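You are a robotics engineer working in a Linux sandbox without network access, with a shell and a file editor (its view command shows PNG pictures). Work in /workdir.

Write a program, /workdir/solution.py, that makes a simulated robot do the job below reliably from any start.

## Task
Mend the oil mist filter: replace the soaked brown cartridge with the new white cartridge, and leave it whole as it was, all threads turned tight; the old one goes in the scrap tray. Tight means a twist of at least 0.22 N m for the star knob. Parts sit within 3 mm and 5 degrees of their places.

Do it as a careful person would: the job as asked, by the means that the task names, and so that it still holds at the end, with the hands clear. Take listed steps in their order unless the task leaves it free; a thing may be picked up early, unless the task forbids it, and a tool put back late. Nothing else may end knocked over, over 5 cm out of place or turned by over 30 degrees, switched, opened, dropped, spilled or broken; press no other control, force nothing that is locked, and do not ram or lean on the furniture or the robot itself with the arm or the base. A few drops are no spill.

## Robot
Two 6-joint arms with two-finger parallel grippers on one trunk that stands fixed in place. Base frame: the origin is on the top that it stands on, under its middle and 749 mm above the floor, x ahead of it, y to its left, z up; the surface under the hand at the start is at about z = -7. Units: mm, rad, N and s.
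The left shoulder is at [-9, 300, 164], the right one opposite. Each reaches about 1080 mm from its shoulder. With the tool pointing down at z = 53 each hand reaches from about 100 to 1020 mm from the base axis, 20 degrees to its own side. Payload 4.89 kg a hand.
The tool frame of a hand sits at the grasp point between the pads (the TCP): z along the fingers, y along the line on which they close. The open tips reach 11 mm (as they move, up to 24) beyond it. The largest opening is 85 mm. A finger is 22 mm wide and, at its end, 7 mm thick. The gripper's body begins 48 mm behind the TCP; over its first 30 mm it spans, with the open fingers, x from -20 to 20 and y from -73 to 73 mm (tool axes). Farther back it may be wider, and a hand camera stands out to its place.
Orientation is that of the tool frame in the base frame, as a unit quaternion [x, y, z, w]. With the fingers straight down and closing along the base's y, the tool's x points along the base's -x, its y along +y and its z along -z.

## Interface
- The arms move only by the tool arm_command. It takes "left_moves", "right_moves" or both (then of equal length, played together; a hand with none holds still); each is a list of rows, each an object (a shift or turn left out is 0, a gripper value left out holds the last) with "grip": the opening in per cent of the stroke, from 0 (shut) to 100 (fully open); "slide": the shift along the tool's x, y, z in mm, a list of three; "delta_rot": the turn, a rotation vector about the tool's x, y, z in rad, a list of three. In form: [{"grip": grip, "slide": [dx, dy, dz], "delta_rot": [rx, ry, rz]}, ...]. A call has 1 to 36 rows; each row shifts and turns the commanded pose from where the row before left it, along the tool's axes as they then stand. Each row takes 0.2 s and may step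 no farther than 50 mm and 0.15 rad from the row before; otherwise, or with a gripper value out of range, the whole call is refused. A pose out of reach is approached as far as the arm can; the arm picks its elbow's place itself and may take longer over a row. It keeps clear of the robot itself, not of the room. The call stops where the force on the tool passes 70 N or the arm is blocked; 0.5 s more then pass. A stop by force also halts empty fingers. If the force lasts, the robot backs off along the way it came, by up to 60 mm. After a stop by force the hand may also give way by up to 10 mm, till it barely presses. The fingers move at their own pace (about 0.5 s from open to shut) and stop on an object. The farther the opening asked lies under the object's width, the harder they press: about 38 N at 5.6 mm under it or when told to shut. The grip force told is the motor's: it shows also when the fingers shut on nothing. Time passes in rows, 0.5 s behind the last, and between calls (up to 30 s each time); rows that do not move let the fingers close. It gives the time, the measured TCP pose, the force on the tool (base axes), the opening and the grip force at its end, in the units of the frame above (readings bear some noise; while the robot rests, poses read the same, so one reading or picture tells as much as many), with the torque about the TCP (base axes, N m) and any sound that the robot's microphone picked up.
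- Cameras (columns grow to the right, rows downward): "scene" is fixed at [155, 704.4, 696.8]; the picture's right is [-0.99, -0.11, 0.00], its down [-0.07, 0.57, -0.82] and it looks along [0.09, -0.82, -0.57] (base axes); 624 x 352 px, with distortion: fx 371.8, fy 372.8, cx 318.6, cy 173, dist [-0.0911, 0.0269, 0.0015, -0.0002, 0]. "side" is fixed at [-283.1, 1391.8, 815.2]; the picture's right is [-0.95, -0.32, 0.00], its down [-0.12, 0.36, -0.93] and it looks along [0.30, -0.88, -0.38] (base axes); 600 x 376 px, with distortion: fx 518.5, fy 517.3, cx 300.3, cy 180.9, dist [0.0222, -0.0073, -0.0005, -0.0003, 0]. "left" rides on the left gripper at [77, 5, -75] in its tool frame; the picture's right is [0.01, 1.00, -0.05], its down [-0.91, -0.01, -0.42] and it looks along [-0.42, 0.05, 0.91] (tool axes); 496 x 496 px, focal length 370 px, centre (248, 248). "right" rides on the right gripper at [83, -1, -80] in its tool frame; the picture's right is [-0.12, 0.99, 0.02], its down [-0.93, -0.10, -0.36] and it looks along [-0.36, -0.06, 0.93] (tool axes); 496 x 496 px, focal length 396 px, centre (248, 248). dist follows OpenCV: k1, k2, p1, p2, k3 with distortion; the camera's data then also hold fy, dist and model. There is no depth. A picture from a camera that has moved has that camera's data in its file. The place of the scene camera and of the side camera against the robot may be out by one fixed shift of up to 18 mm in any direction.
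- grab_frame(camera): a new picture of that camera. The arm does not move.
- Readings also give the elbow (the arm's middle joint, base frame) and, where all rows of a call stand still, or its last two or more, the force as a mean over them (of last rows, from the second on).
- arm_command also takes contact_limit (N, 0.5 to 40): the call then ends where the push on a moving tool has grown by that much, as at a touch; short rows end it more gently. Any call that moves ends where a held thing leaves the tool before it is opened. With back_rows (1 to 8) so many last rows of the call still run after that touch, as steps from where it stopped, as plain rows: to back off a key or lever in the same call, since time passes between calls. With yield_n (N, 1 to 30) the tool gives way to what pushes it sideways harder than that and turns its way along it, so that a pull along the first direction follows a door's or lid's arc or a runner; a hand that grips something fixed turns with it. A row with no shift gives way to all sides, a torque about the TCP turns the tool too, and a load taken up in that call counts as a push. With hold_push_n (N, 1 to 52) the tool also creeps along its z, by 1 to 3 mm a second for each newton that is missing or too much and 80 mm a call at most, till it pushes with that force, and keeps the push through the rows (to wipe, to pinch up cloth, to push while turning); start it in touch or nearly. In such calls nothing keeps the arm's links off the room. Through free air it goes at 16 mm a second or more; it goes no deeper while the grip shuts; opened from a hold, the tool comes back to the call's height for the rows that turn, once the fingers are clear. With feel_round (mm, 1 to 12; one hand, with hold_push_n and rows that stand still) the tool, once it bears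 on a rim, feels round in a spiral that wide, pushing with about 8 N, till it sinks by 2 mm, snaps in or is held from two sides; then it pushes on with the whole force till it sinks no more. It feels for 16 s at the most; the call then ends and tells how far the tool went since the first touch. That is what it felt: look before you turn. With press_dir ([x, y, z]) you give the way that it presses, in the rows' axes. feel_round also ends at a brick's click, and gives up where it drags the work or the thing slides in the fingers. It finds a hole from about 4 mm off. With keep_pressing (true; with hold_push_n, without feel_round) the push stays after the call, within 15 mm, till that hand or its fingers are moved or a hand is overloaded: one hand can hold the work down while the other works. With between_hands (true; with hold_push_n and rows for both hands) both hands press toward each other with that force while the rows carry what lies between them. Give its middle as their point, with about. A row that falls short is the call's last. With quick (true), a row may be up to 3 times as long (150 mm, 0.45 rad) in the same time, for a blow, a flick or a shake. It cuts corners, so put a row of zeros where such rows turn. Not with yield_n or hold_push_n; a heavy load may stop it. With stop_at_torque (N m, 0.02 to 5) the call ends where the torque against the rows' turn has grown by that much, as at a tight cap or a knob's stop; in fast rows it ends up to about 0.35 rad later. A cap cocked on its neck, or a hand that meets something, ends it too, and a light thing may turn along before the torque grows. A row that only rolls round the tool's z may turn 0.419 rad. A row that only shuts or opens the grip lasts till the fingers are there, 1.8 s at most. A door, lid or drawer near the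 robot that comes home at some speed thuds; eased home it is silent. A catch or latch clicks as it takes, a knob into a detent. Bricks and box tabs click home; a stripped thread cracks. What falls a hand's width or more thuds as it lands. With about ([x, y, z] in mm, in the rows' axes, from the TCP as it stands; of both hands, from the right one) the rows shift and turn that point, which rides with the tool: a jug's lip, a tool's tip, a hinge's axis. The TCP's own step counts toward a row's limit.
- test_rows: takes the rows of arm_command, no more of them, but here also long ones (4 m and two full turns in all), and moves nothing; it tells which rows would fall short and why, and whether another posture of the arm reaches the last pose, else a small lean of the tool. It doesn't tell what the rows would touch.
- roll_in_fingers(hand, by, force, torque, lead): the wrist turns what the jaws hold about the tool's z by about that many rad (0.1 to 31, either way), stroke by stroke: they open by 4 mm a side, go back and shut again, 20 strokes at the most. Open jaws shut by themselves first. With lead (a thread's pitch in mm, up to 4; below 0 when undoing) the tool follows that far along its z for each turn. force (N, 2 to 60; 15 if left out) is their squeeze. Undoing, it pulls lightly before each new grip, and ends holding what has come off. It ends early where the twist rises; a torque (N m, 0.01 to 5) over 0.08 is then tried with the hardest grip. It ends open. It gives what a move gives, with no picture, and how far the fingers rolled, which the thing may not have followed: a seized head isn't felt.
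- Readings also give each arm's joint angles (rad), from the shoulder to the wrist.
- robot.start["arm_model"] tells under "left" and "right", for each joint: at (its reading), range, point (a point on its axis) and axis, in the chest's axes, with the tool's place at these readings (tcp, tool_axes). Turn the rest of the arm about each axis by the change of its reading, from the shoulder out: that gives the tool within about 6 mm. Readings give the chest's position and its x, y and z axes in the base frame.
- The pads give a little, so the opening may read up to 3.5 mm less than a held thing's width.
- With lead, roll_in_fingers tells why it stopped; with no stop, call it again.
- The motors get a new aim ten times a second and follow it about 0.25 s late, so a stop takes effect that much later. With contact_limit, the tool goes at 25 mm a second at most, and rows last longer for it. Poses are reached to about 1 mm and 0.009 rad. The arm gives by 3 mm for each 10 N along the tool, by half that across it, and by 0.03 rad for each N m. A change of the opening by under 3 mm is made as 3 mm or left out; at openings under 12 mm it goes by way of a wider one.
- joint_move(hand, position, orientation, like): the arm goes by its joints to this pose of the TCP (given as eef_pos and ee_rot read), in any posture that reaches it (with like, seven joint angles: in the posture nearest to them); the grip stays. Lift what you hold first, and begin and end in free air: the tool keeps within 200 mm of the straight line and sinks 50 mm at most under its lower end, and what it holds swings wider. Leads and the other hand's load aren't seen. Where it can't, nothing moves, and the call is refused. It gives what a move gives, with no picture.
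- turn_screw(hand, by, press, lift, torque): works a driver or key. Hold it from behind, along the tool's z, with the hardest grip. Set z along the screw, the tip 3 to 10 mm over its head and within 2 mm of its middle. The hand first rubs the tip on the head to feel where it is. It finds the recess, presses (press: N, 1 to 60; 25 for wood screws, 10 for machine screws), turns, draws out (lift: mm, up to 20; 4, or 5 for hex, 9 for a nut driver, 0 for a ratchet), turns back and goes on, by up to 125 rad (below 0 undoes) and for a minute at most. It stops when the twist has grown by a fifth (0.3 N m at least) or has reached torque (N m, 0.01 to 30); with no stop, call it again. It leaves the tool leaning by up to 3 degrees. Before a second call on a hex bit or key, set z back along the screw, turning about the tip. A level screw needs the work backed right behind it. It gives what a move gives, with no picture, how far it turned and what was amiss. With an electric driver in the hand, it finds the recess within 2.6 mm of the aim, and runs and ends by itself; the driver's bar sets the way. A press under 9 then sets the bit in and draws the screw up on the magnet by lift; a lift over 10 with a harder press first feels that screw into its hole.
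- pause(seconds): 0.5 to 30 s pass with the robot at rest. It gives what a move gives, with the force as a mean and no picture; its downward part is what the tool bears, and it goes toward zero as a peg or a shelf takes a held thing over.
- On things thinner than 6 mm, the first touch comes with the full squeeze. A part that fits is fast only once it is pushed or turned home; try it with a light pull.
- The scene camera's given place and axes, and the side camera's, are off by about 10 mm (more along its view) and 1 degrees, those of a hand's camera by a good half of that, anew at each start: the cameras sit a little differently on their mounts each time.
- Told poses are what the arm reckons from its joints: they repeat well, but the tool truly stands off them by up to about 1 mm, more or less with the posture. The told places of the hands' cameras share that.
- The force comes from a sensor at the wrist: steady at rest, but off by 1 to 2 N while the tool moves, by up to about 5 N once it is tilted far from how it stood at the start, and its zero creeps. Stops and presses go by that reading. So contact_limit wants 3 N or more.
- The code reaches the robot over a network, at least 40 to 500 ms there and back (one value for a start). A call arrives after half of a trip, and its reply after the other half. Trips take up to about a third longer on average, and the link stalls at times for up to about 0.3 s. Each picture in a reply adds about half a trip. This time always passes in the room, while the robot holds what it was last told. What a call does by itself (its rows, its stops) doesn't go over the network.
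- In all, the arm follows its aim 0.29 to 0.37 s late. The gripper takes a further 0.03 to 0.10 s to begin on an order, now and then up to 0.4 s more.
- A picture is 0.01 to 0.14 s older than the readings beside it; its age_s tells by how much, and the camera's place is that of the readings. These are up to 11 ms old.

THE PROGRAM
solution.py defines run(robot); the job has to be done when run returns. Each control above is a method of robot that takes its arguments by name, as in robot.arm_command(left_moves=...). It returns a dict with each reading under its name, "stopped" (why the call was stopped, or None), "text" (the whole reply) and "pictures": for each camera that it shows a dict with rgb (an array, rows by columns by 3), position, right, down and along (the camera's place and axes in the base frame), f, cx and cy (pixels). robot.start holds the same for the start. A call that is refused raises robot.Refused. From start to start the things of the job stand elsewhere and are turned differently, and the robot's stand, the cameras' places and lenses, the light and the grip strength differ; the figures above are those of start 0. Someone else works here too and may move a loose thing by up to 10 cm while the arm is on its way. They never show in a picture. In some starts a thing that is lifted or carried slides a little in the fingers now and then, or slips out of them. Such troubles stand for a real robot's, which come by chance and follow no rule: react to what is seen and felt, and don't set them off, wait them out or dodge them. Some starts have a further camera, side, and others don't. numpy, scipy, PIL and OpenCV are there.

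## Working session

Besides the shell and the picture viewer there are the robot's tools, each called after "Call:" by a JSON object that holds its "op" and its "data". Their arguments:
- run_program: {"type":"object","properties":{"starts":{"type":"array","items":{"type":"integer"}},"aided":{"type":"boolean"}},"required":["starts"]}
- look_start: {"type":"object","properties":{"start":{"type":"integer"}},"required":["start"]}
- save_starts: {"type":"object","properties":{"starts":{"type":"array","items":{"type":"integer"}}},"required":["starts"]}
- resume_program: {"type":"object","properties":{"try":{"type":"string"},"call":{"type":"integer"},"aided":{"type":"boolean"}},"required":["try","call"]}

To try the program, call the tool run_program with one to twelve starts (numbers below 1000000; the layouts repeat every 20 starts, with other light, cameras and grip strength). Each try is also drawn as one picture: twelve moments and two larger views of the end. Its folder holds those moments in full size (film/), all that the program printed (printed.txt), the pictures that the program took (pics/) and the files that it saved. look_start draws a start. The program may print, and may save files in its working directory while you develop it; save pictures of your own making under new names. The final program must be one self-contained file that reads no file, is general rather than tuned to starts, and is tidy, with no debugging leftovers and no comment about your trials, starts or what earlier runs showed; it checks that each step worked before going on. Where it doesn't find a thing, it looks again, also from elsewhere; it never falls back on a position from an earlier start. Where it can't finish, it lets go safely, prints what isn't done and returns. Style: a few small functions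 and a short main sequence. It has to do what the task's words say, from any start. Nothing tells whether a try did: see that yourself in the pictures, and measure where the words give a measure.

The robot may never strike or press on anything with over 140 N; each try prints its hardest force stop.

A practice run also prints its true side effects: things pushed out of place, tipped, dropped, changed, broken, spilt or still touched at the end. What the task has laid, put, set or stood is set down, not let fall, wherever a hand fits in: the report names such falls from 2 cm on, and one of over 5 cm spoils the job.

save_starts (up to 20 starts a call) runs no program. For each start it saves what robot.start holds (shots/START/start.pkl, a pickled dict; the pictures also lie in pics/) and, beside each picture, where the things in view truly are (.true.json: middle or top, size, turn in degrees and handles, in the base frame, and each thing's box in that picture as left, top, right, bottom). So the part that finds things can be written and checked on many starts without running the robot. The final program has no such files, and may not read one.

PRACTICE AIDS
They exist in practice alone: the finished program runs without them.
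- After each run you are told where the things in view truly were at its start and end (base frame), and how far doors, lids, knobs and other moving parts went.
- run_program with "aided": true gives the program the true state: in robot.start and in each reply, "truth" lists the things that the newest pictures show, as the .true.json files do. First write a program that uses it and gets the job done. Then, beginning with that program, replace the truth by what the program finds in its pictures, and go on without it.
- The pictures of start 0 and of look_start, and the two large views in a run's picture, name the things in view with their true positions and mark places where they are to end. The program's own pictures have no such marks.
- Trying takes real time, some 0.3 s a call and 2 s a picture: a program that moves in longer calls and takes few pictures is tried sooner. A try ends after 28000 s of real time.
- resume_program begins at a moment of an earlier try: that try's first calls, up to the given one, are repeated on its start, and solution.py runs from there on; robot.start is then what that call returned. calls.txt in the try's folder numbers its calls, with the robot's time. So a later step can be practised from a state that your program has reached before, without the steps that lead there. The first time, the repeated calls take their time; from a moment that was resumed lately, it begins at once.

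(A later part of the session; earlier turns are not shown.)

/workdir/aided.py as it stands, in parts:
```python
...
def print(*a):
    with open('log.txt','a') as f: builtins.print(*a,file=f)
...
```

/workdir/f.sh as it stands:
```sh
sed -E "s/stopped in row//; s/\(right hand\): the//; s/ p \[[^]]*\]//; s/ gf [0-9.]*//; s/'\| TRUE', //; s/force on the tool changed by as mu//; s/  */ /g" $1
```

```bash
cd /workdir; for d in runs/011*; do echo "== $d"; sh f.sh $d/log.txt | grep -E "^(FAIL|SLIP|LANDED|FALLEN|\[|gave)" | sed -E 's/ T \[[^]]*\]//; s/ F \[[^]]*\]//' | cut -c1-190; done
```

```text
== runs/011_start0
['fingers rolled: 0.14', 'strokes: 2', 'stopped: the twist at the wrist rose to the torque asked for']
== runs/011_start11
gave up
== runs/011_start12
FAIL t 281.1 d [ 0. 0.2 44.2] yaw 0 w 0.0 [' 26 held thing left the tool; the comm'] 
[' 26 held thing left the tool; the commanded pose is now the measured one']
SLIP t 281.1 d [0. 0. 0.] yaw 0.01 w 0.0 [' 26 held thing left the tool; the comm'] ([331.0, -97.0, 122.0], [1.0, 1.8, -102.9], -128.0, 3)
LANDED t 288.6 d [-1.1 -0.6 -1.5] yaw 0.6 w 85.2 [] ([331.0, -97.0, 122.0], [22.1, -266.4, -346.5], -128.0, 3)
gave up
== runs/011_start13
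FAIL t 193.1 d [0.4 0.3 0.1] yaw 0 w 0.0 ['heard: thud', ' 6 held thing left the tool; the comma'] 
[' 6 held thing left the tool; the commanded pose is now the measured one']
SLIP t 193.1 d [0. 0. 0.] yaw -0.0 w 0.0 ['heard: thud', ' 6 held thing left the tool; the comma'] ([377.0, 62.0, 39.0], [56.6, 71.7, -268.7], 81.0, 105)
LANDED t 203.4 d [-1.4 -0.9 -0.2] yaw 0.6 w 85.2 [] ([363.0, 34.0, 30.0], [54.4, -135.1, -439.8], 101.0, 90)
FALLEN t 206.6 d [-0.4 -0.4 -0.2] yaw 0 w 85.2 [] ([363.0, 34.0, 30.0], [0.4, 0.4, -229.8], 101.0, 90)
FALLEN t 210.6 d [-0.2 -0.2 -0.2] yaw 1.5 w 85.2 [] ([363.0, 34.0, 30.0], [0.2, 0.2, -229.8], 101.0, 90)
gave up
== runs/011_start15
['fingers rolled: 0.0', 'strokes: 2', 'stopped: the twist at the wrist rose to the torque asked for']
== runs/011_start17
== runs/011_start19
['fingers rolled: 0.0', 'strokes: 2', 'stopped: the twist at the wrist rose to the torque asked for']
== runs/011_start2
['fingers rolled: 0.0', 'strokes: 2', 'stopped: the twist at the wrist rose to the torque asked for']
== runs/011_start3
['fingers rolled: 0.0', 'strokes: 2', 'stopped: the twist at the wrist rose to the torque asked for']
== runs/011_start4
gave up
== runs/011_start5
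FAIL t 287.0 d [ -1.2 -0.4 -169.1] yaw 0.5 w 0.0 [' 2 held thing left the tool; the comma'] 
[' 2 held thing left the tool; the commanded pose is now the measured one']
SLIP t 287.0 d [0. 0. 0.] yaw 0.5 w 0.0 [' 2 held thing left the tool; the comma'] ([389.0, 111.0, 3.0], [0.2, 1.4, -47.8], -127.0, 0)
LANDED t 297.1 d [-0.8 -1.1 -1. ] yaw 0.6 w 85.1 [] ([389.0, 111.0, 3.0], [79.8, -57.9, -466.0], -127.0, 0)
['fingers rolled: 0.0', 'strokes: 2', 'stopped: the twist at the wrist rose to the torque asked for']
== runs/011_start7
['fingers rolled: 0.14', 'strokes: 2', 'stopped: the twist at the wrist rose to the torque asked for']sed: can't read runs/011_start17/log.txt: No such file or directory
```

```bash
cd /workdir; cat > slides.py <<'E'
import re,glob,sys,numpy as np
for d in sorted(glob.glob(sys.argv[1]+'/log.txt')):
    print('==',d); ref=None
    for l in open(d):
        m=re.search(r"^(\w+).* t ([\d.]+) .* yaw (\S+) w (\S+) gf (\S+).*TRUE', (\[.*?\]), (\[.*?\]), (\S+), (\d+)\)",l)
        if not m: continue
        tag=m[1]; yaw=float(m[3]); o=np.array(eval(m[7])); c,s=np.cos(yaw),np.sin(yaw); o=np.array([c*o[0]+s*o[1],-s*o[0]+c*o[1],o[2]])
        if tag in('grip','pull'): ref=o
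        if tag in('lift','up','carried','down','mounted','knob') and ref is not None:
            if np.abs(o-ref).max()>1.6 or int(m[9])>0: print('  ',tag,m[2],'w',m[4],'gf',m[5],np.round(o-ref,1),'tilt',m[9])
E
python3 slides.py 'runs/011*'; sh f.sh runs/011_start12/log.txt | tail -n 16 | cut -c1-200 | head -8; grep spot runs/011_start1[13]/log.txt
```

```text
== runs/011_start0/log.txt
== runs/011_start11/log.txt
   lift 142.3 w 37.2 gf 31.0 [-0.3  0.3 -0.3] tilt 1
   up 143.2 w 37.2 gf 30.4 [-0.3  0.2  0.3] tilt 1
   carried 148.4 w 37.2 gf 30.5 [-0.6 -0.3 -0.3] tilt 1
   down 152.6 w 37.2 gf 31.1 [-1.6  0.4 -0.2] tilt 1
== runs/011_start12/log.txt
   lift 160.9 w 23.2 gf 15.0 [  0.4  -0.  -10.1] tilt 0
   up 162.6 w 23.2 gf 37.3 [  0.9   0.1 -10.3] tilt 0
   carried 164.5 w 23.2 gf 36.9 [ 1.2  0.4 -9.9] tilt 0
   down 168.0 w 23.2 gf 37.1 [  1.2  -0.9 -10.4] tilt 0
   up 272.6 w 37.2 gf 35.0 [-0.2 -1.2 -7.7] tilt 0
   carried 274.5 w 37.2 gf 34.9 [ 0.2 -0.3 -7.5] tilt 0
   lift 301.5 w 37.9 gf 36.2 [-0.7  0.5  0.5] tilt 2
   up 304.2 w 37.9 gf 36.7 [-0.7  0.2 -0.1] tilt 3
   carried 305.7 w 37.9 gf 36.5 [-0.7  0.5 -0.4] tilt 2
   mounted 313.7 w 37.9 gf 36.9 [-0.3  0.6  0.6] tilt 3
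== runs/011_start13/log.txt
== runs/011_start15/log.txt
   lift 123.1 w 38.1 gf 32.0 [-0.7 -0.6 -0.6] tilt 1
   up 124.0 w 38.1 gf 32.7 [-0.1  0.   0. ] tilt 1
   lift 228.5 w 49.6 gf 32.5 [ 0.   0.1 -0.3] tilt 1
   up 231.8 w 49.6 gf 32.9 [-0.4 -0.3 -0.1] tilt 1
   carried 234.2 w 49.6 gf 33.0 [-1.   0.1  0. ] tilt 1
   carried 265.2 w 20.7 gf 32.7 [-1.1 -0.   0.1] tilt 1
== runs/011_start19/log.txt
== runs/011_start2/log.txt
   lift 348.5 w 43.2 gf 35.2 [0.4 0.5 0.2] tilt 1
   up 352.2 w 43.2 gf 36.1 [-0.2  0.3  0.2] tilt 1
== runs/011_start3/log.txt
   lift 303.2 w 41.7 gf 38.3 [-0.1  0.1  0. ] tilt 1
   up 306.7 w 41.7 gf 38.0 [0.4 0.1 0.7] tilt 1
   carried 310.0 w 41.7 gf 37.7 [ 1.2 -0.1 -0.1] tilt 1
== runs/011_start4/log.txt
   lift 155.3 w 37.6 gf 36.9 [0.  0.  0.7] tilt 2
   up 156.3 w 37.6 gf 36.8 [-0.2 -0.2  0. ] tilt 2
   carried 161.3 w 37.6 gf 36.6 [-0.3  0.6 -0.1] tilt 2
   down 166.1 w 37.6 gf 36.8 [0.  0.1 0.1] tilt 2
   mounted 312.4 w 20.4 gf 36.4 [-0.1  0.4  0.7] tilt 2
== runs/011_start5/log.txt
   lift 285.9 w 21.3 gf 35.7 [ -0.2   0.  -10.1] tilt 0
== runs/011_start7/log.txt
grip t 268.0 d [-1.1 0.1 -0.7] yaw 0.5 w 37.9 F [-0.2 -0.1 0. ] T [0.07, 0.03, 0.02] [] ([349.0, 61.0, 57.0], [0.1, 0.9, -69.0], -112.0, 0)
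lift t 269.1 d [-1.4 0.1 -0.8] yaw 0.5 w 37.9 F [-0.1 -0.2 -2. ] T [0.03, -0.03, 0.0] [] ([349.0, 60.0, 66.0], [0.4, -0.1, -69.9], -112.0, 0)
up t 272.6 d [-1.5 0.2 -1. ] yaw 0.5 w 37.2 F [ 0.2 0. -1.9] T [0.01, 0.01, 0.01] [] ([349.0, 60.0, 265.0], [0.5, -0.2, -76.7], -106.0, 0)
carried t 274.5 d [-0.7 -0.4 -1.2] yaw 0 w 37.2 F [ 0.1 -0.1 -1.4] T [0.01, 0.02, 0.02] [] ([330.0, -99.0, 265.0], [0.7, 0.4, -76.5], -135.0, 0)
FAIL t 281.1 d [ 0. 0.2 44.2] yaw 0 w 0.0 F [-0.2 -0.2 0.5] T [0.06, -0.04, 0.02] [' 26 held thing left the tool; the comm'] 
[' 26 held thing left the tool; the commanded pose is now the measured one']
SLIP t 281.1 d [0. 0. 0.] yaw 0.01 w 0.0 F [-0.2 -0.2 0.5] T [0.06, -0.04, 0.02] [' 26 held thing left the tool; the comm'] ([331.0, -97.0, 122.0], [1.0, 1.8, -102.9], -128.0, 3)
LANDED t 288.6 d [-1.1 -0.6 -1.5] yaw 0.6 w 85.2 F [-0.4 -0.7 -0.6] T [0.07, -0.01, 0.01] [] ([331.0, -97.0, 122.0], [22.1, -266.4, -346.5], -128.0, 3)
runs/011_start11/log.txt:spot (np.float64(-61.77296646183143), array([210,  20]), np.float64(9.803003726463174))
runs/011_start11/log.txt:spot (np.float64(-201.35859038693422), array([450,  20]), np.float64(10.59850745345068))
runs/011_start11/log.txt:spot (np.float64(-214.00738726849602), array([ 270, -260]), np.float64(-7.11193191872178))
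runs/011_start13/log.txt:spot (np.float64(-63.248277173145084), array([320, -10]), np.float64(13.248277173145084))
runs/011_start13/log.txt:spot (np.float64(-110.08993096675502), array([ 140, -150]), np.float64(4.434452114804998))
runs/011_start13/log.txt:spot (np.float64(-149.0180716333656), array([440,  30]), np.float64(15.693411469833165))
```

```bash
cd /workdir; cat > dev.py <<'E'
import pickle,cv2,numpy as np,glob
def load(d):
    L=pickle.load(open(d+'/log.pkl','rb'))
    for e in L:
        if 'cam' in e: e['cam']['rgb']=cv2.imdecode(e['cam']['rgb'],1)
    return L
def tile(ims,out='pics/m1.png',cols=4,w=480):
    ims=[cv2.resize(np.ascontiguousarray(i),(w,int(i.shape[0]*w/i.shape[1])),interpolation=cv2.INTER_AREA if w<i.shape[1] else cv2.INTER_CUBIC) for i in ims]
    h=max(i.shape[0] for i in ims); rows=-(-len(ims)//cols)
    M=np.zeros((rows*h,cols*w,3),np.uint8)
    for k,i in enumerate(ims): M[k//cols*h:k//cols*h+i.shape[0],k%cols*w:(k%cols+1)*w]=i
    cv2.imwrite(out,M[...,::-1])
E
python3 - <<'E'
from dev import *
L=load('runs/011_start13'); g=lambda t:[e['cam']['rgb'] for e in L if e['tag'].startswith(t)]
ims=g('fallen')+g('lost')[1:2]
L=load('runs/011_start3')
ims+=[g('calib')[1][200:420,140:360],g('held star')[0][270:496,140:366],g('above brass')[1][140:340,150:350]]
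r=lambda f:cv2.imread('runs/004_start0/pics/'+f)[...,::-1]
ims+=[r('049_left.png')[165:345,115:295][::-1],r('103_left.png')[0:250,80:330][::-1]]
tile(ims,w=400)
E
```

```text
(no output)
```

View /workdir/pics/m1.png

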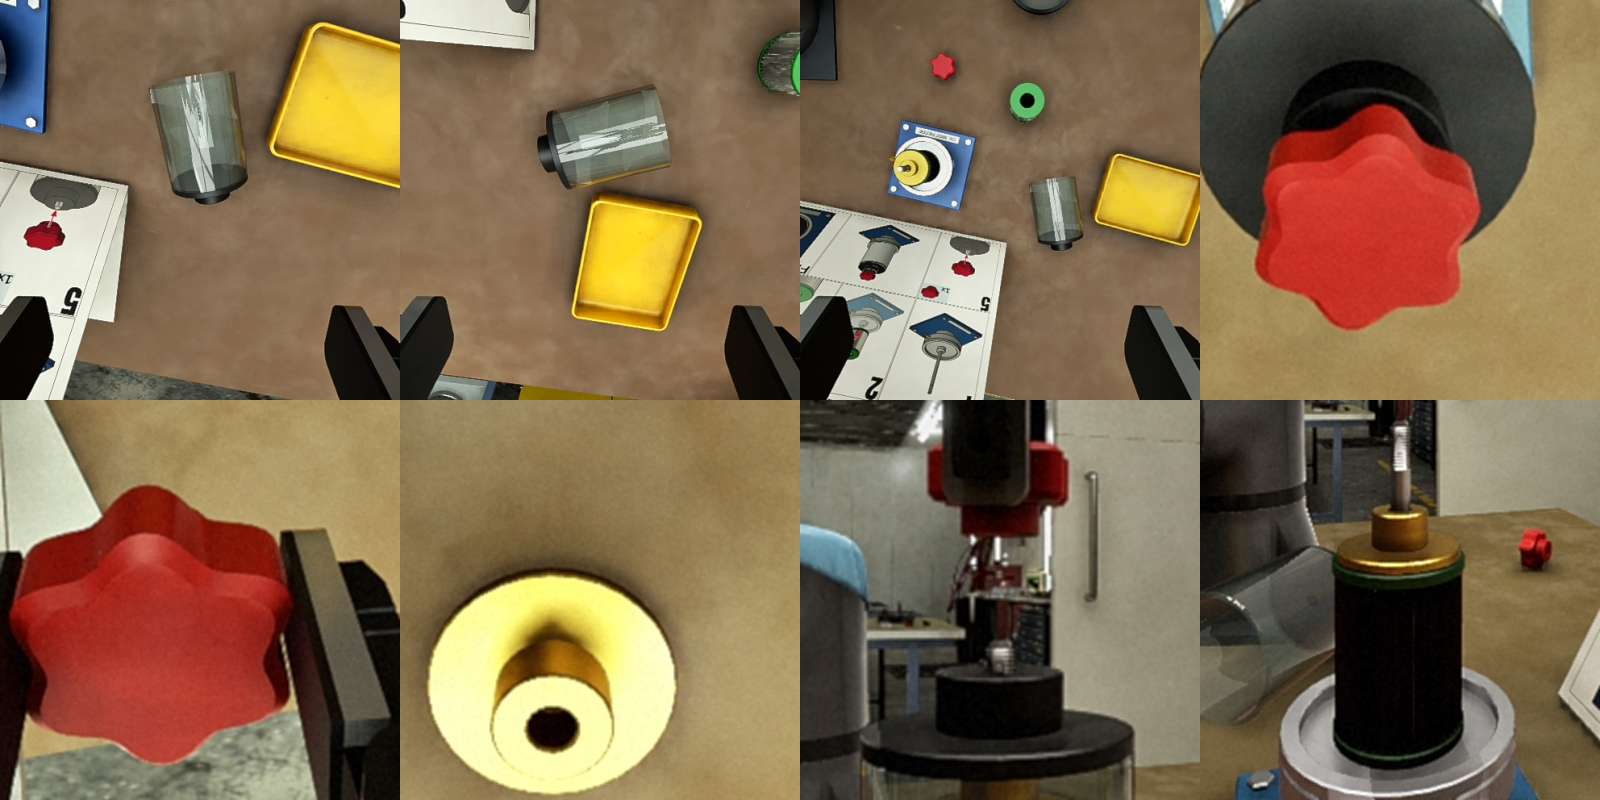

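```bash
cd /workdir && ls && cat aided.py && cat dev.py && nproc && free -g
```

```text
aided.py
base.py
dev.py
e1.py
e2.py
e3.py
f.sh
mont.py
pics
runs
shots
slides.py
solution.py
start0
tr.py
import numpy as np, cv2, pickle
from scipy.spatial.transform import Rotation as Rot
DOWN=np.diag([-1.,1,-1])
def ori(yaw=0,pitch=0):
    return Rot.from_euler('z',yaw).as_matrix()@Rot.from_euler('y',-pitch).as_matrix()@DOWN
def extra(o):
    return [l for l in o['text'].split('\n') if not l.startswith(('left','right','chest','t:'))]
LOG=[]
import builtins
def print(*a):
    with open('log.txt','a') as f: builtins.print(*a,file=f)
class Fail(Exception): pass
class Arm:
    def __init__(s,robot,hand):
        s.r=robot; s.h=hand; s.last=robot.start; s.T={}
        if 't' not in s.last: s.last=robot.pause(seconds=0.5)
        s.note(robot.start); s.sync()
    def note(s,o):
        for t in o.get('truth',[]): s.T[t['name']]=t
    def sync(s):
        s.cp,s.cR=s.p,s.R
        q=s.last[s.h+'_joint angles']; s.yaw=(q[0]-q[6])*(1 if s.h=='right' else -1); s.pitch=0
    @property
    def p(s): return np.array(s.last[s.h+'_eef_pos'],float)
    @property
    def R(s): return Rot.from_quat(s.last[s.h+'_ee_rot']).as_matrix()
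    @property
    def w(s): return s.last[s.h+'_width']
    @property
    def F(s): return np.array(s.last[s.h+'_ft_force'])
    def show(s,tag='',name=None):
        l=s.last
        t=s.T.get(name)
        print(tag,'t',l['t'],'p',s.p,'d',np.round(s.p-s.cp,1),'yaw',round(s.yaw,2),'w',s.w,'gf',l[s.h+'_grip_force'],'F',s.F,'T',l[s.h+'_wrist_torque'],[e[:70] for e in extra(l)],
              ('| TRUE',t['centre'],np.round(np.array(t['centre'])-s.p,1).tolist(),t['yaw'],t['tilt']) if t else '')
    def rows(s,rows,**k):
        for i in range(0,len(rows),36):
            s.last=s.r.arm_command(**{s.h+'_moves':rows[i:i+36]},**k); s.note(s.last)
            if s.last['stopped']: break
        return s.last
    def go(s,p=None,yaw=None,pitch=0,grip=None,step=40,z=None,turn=0.14,**k):
        p0,R0=s.cp,s.cR
        p=p0.copy() if p is None else np.array(p,float)
        if z is not None: p=np.r_[p[:2],z]
        yaw=s.yaw if yaw is None else yaw
        n=int(max(1,np.ceil(np.linalg.norm(p-p0)/step),np.ceil(np.hypot(yaw-s.yaw,pitch-s.pitch)/turn)))
        rows=[]; Ri=R0
        for i in range(1,n+1):
            Rn=ori(s.yaw+(yaw-s.yaw)*i/n,s.pitch+(pitch-s.pitch)*i/n)
            r={'slide':np.round(Ri.T@(p-p0)/n,5).tolist(),'delta_rot':np.round(Rot.from_matrix(Ri.T@Rn).as_rotvec(),7).tolist()}
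            if grip is not None: r['grip']=grip/.85
            rows.append(r); Ri=Rn
        o=s.rows(rows,**k); s.cp,s.cR,s.yaw,s.pitch=p,Ri,yaw,pitch
        if o['stopped'] and 'as much as was asked' in o['stopped']:
            u=(p-p0)/np.linalg.norm(p-p0); s.cp=p0+u*((s.p-p0)@u)
        elif o['stopped'] and 'stop_at_torque' in k: s.sync()
        elif o['stopped'] or np.linalg.norm(s.p-p)>6:
            s.show('FAIL'); print([x for x in o['text'].split('\n') if len(x)>90]); s.sync(); raise Fail()
        return o
    def grip(s,mm): return s.rows([{'grip':float(np.clip(mm/85*100,0,100))}])
    def pic(s,tag='',cam=None):
        cam=cam or s.h
        o=s.r.grab_frame(camera=cam); s.note(o)
        c=dict(o['pictures'][cam]); c['rgb']=cv2.imencode('.png',c['rgb'])[1]
        LOG.append(dict(tag=tag,cam=c,T=dict(s.T),p=s.p,R=s.R,cp=s.cp,cR=s.cR,w=s.w))
        return o['pictures'][cam]
K,H,B,O,N='star knob','filter hood','brass retainer','soaked brown cartridge','white cartridge'
def spots(a):
    L=a.T.get('leaflet'); f=np.array(a.T[K]['centre'][:2]); out=[]
    obs=[(f,150),(np.array(a.T[N]['centre'][:2]),110),(np.array([60,-420]),270),(np.zeros(2),200),(np.array(a.T['mist scrap']['top'][:2]),150)]
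    for i in range(3):
        best=None
        for x in range(100,460,10):
            for y in range(-420,330,10):
                p=np.array([x,y]); c=min(np.linalg.norm(p-o)-r for o,r in obs)
                th=np.radians(L['yaw']); d=p-L['centre'][:2]; u=abs(d@[np.cos(th),np.sin(th)])-L['size'][0]/2; v=abs(d@[-np.sin(th),np.cos(th)])-L['size'][1]/2
                c=min(c,max(u,v)-60)
                sc=min(c,10)*10-np.linalg.norm(p-f)
                if best is None or sc>best[0]: best=(sc,p,c)
        out.append(best[1]); obs.append((best[1],110)); print('spot',best)
    return out

def run(robot):
    a=Arm(robot,'right'); l=Arm(robot,'left')
    try: job(robot,a,l)
    except Fail: print('gave up')
    pickle.dump(LOG,open('log.pkl','wb'))
def survey(a,tag):
    for x,y,yaw in ((340,-280,0),(330,-50,0),(310,170,0.6)):
        a.go([x,y,470],yaw,-0.3,grip=85); a.pic(tag)
def job(robot,a,l):
    l.go([520,480,450],0.6); l.go([190,880,450],1.5)
    survey(a,'survey')
    f=np.array(a.T[K]['centre'][:2]); tab=a.T[N]['foot_top_z'][0]; s=(a.T[H]['foot_top_z'][1]-tab)/170
    top=lambda n:a.T[n]['foot_top_z'][1]
    xy=lambda n:np.array(a.T[n]['centre'][:2])
    ht={K:24*s,H:114*s,B:18*s,O:70*s,N:70*s}; seat={H:top(H),B:top(B),O:top(O),N:top(O)}; rod=seat[H]+9*s
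    off={K:3,H:22.5-12*s,B:23.5-13*s,O:53*s-46,N:53*s-46}; op={K:60,H:58,B:44,O:76,N:76}
    sp=dict(zip((H,K,B),spots(a))); print('scale',s)
    for yaw,zs in ((-1.5,(140,40)),(0,(40,140)),(1.5,(140,40))):
        for z in zs: a.go(f,yaw,z=top(K)+z); a.pic('calib')
    o=robot.test_rows(right_moves=[{'slide':[0,0,-100]},{'slide':(a.cR.T@(np.array([110,-200,0])-np.r_[f,0])).tolist()},{'slide':[0,0,300]}]); print('TEST',o)
    o=robot.test_rows(right_moves=[{'slide':[0,0,-100]},{'delta_rot':[0,0,2]}]); print('TEST',o)
    a.grip(0); a.go(z=top(K)+30); a.go(z=top(K)+10,step=1,contact_limit=4); a.show('touch',K); LOG.append(dict(tag='touch',p=a.p)); a.go(z=top(K)+45)
    y0=np.radians((a.T[K]['yaw']+30)%60-120)
    a.go(f,y0,z=top(K)+45,grip=60); a.go(z=top(K)+off[K],step=10)
    for i in range(12):
        a.grip(0)
        if i==0: a.show('grip',K); a.pic('grip '+K)
        a.go(yaw=y0+4*np.pi/3,turn=0.4); z=a.cp[2]+0.85
        a.go(z=z+3,step=1.5); a.show('pull',K)
        if a.F[2]>-3.5: break
        a.go(z=z); a.grip(56); a.go(yaw=y0,turn=0.4)
    zk=z
    def carry(n,to,yaw=0):
        z=rod+25+ht[n]+off[n]
        a.go(z=a.cp[2]+10,step=5); a.show('lift',n)
        a.go(z=z,step=15); a.show('up',n)
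        a.go(to,yaw,z=a.cp[2],step=30); a.show('carried',n); a.pic('held '+n)
    def setdown(n,floor):
        z=floor+ht[n]+off[n]
        a.go(z=z+15); a.go(z=z-10,step=2,contact_limit=4); a.show('down',n); a.grip(op[n]); a.go(z=z+50,step=15); a.pic('left '+n); a.show('left',n); a.go(z=300)
    def pick(n):
        a.go(z=300); a.go(xy(n),0.5,z=300,grip=op[n]); a.go(xy(n),z=300); a.go(z=max(top(n)+60,rod+30 if np.linalg.norm(xy(n)-f)<30 else 0)); a.pic('above '+n); a.show('above',n); a.go(xy(n),z=a.cp[2])
        if n==K: a.go(yaw=np.radians((a.T[K]['yaw']+30)%60))
        a.go(z=top(n)+off[n]+25,step=20)
        a.go(z=top(n)+off[n],step=4,contact_limit=5); a.show('at',n); a.grip(0); a.show('grip',n); a.pic('grip '+n)
        if a.w<10: raise Fail()
    def mount(n):
        carry(n,f)
        z=seat[n]+off[n]
        a.go(z=rod+ht[n]+off[n]+10); a.go(z=z-6,step=4,contact_limit=6); a.show('mounted %.1f'%(a.p[2]-z),n)
        if a.p[2]-z>8: raise Fail()
        a.grip(op[n]); a.go(z=rod+45,step=15); a.pic('mounted '+n); a.show('left',n); a.go(z=300)
    def move(n,fn,held=False):
        for k in range(3):
            try:
                if not held: pick(n)
                return fn()
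            except Fail:
                held=False
                if a.w>5: a.pic('stuck '+n); raise
                a.show('SLIP',n); a.go(z=400); survey(a,'lost '+n); a.show('LANDED',n)
                if a.T[n]['tilt']>5:
                    for yaw in (0,1.5): a.go(xy(n),yaw,z=260); a.pic('fallen '+n); a.show('FALLEN',n)
                    raise
    move(K,lambda:(carry(K,sp[K]),setdown(K,tab)),True)
    for n in (H,B): move(n,lambda:(carry(n,sp[n]),setdown(n,tab)))
    move(O,lambda:(carry(O,a.T['mist scrap']['top'][:2],1.4),setdown(O,tab+4)))
    for n in (N,B,H): move(n,lambda:mount(n))
    move(K,lambda:carry(K,f,2.8)); a.go(z=zk+15); a.go(z=zk-10,step=1,contact_limit=4); a.show('knob on %.1f'%(a.p[2]-zk),K)
    a.go(z=a.cp[2]-2)
    for i in range(12):
        o=a.go(yaw=2.8-5*np.pi/3,turn=0.2,stop_at_torque=0.15); a.show('screw',K)
        if o['stopped']: break
        z=a.p[2]
        a.go(z=z); a.grip(56); a.go(yaw=2.8,turn=0.4); a.grip(0); a.go(z=z-1.1)
    a.last=robot.roll_in_fingers(hand='right',by=1.5,force=30,torque=0.35,lead=1.25); a.note(a.last); a.sync(); a.show('rolled',K); print(extra(a.last))
    a.grip(0)
    for i in range(6):
        a.go(yaw=a.yaw-0.03); a.show('tight',K)
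        a.last=robot.pause(seconds=1); a.show('  pause',K)
    a.grip(60); a.go(z=top(K)+40); a.pic('end'); a.show('end',K)
import pickle,cv2,numpy as np,glob
def load(d):
    L=pickle.load(open(d+'/log.pkl','rb'))
    for e in L:
        if 'cam' in e: e['cam']['rgb']=cv2.imdecode(e['cam']['rgb'],1)
    return L
def tile(ims,out='pics/m1.png',cols=4,w=480):
    ims=[cv2.resize(np.ascontiguousarray(i),(w,int(i.shape[0]*w/i.shape[1])),interpolation=cv2.INTER_AREA if w<i.shape[1] else cv2.INTER_CUBIC) for i in ims]
    h=max(i.shape[0] for i in ims); rows=-(-len(ims)//cols)
    M=np.zeros((rows*h,cols*w,3),np.uint8)
    for k,i in enumerate(ims): M[k//cols*h:k//cols*h+i.shape[0],k%cols*w:(k%cols+1)*w]=i
    cv2.imwrite(out,M[...,::-1])
2
               total        used        free      shared  buff/cache   available
Mem:               3           0           3           0           0           3
Swap:              0           0           0
```

```bash
cd /workdir && python -c "
from dev import *
L=load('runs/011_start3')
print([(i,e['tag']) for i,e in enumerate(L)])
ims=[e['cam']['rgb'] for e in L if 'cam' in e]
tile(ims[:20],'pics/m1.png',5,360)
tile(ims[20:40],'pics/m2.png',5,360)
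import pprint
pprint.pprint(L[0]['T'],width=200)
"
```

```text
[(0, 'survey'), (1, 'survey'), (2, 'survey'), (3, 'calib'), (4, 'calib'), (5, 'calib'), (6, 'calib'), (7, 'calib'), (8, 'calib'), (9, 'touch'), (10, 'grip star knob'), (11, 'held star knob'), (12, 'left star knob'), (13, 'above filter hood'), (14, 'grip filter hood'), (15, 'held filter hood'), (16, 'left filter hood'), (17, 'above brass retainer'), (18, 'grip brass retainer'), (19, 'held brass retainer'), (20, 'left brass retainer'), (21, 'above soaked brown cartridge'), (22, 'grip soaked brown cartridge'), (23, 'held soaked brown cartridge'), (24, 'left soaked brown cartridge'), (25, 'above white cartridge'), (26, 'grip white cartridge'), (27, 'held white cartridge'), (28, 'mounted white cartridge'), (29, 'above brass retainer'), (30, 'grip brass retainer'), (31, 'held brass retainer'), (32, 'mounted brass retainer'), (33, 'above filter hood'), (34, 'grip filter hood'), (35, 'held filter hood'), (36, 'mounted filter hood'), (37, 'above star knob'), (38, 'grip star knob'), (39, 'held star knob'), (40, 'end')]
{'brass retainer': {'centre': [256.0, -78.0, 138.0], 'foot_top_z': [128.0, 147.0], 'name': 'brass retainer', 'size': [50.0, 50.0, 19.0], 'tilt': 0, 'yaw': -82.0},
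 'filter hood': {'centre': [256.0, -78.0, 115.0], 'foot_top_z': [55.0, 174.0], 'name': 'filter hood', 'size': [79.0, 79.0, 119.0], 'tilt': 0, 'yaw': -82.0},
 'leaflet': {'centre': [473.0, -71.0, 124.0], 'foot_top_z': [-3.0, 252.0], 'name': 'leaflet', 'size': [403.0, 185.0, 255.0], 'tilt': 0, 'yaw': -74.0},
 'mist scrap': {'name': 'mist scrap', 'size': [138.0, 121.0], 'top': [150.0, 187.0, 1.0], 'yaw': 92.0},
 'soaked brown cartridge': {'centre': [256.0, -78.0, 92.0], 'foot_top_z': [55.0, 128.0], 'name': 'soaked brown cartridge', 'size': [54.0, 53.0, 73.0], 'tilt': 0, 'yaw': -82.0},
 'star knob': {'centre': [256.0, -78.0, 188.0], 'foot_top_z': [175.0, 201.0], 'name': 'star knob', 'size': [42.0, 42.0, 25.0], 'tilt': 0, 'yaw': -129.0},
 'white cartridge': {'centre': [273.0, 50.0, 33.0], 'foot_top_z': [-3.0, 70.0], 'name': 'white cartridge', 'size': [54.0, 53.0, 73.0], 'tilt': 0, 'yaw': -49.0}}
```

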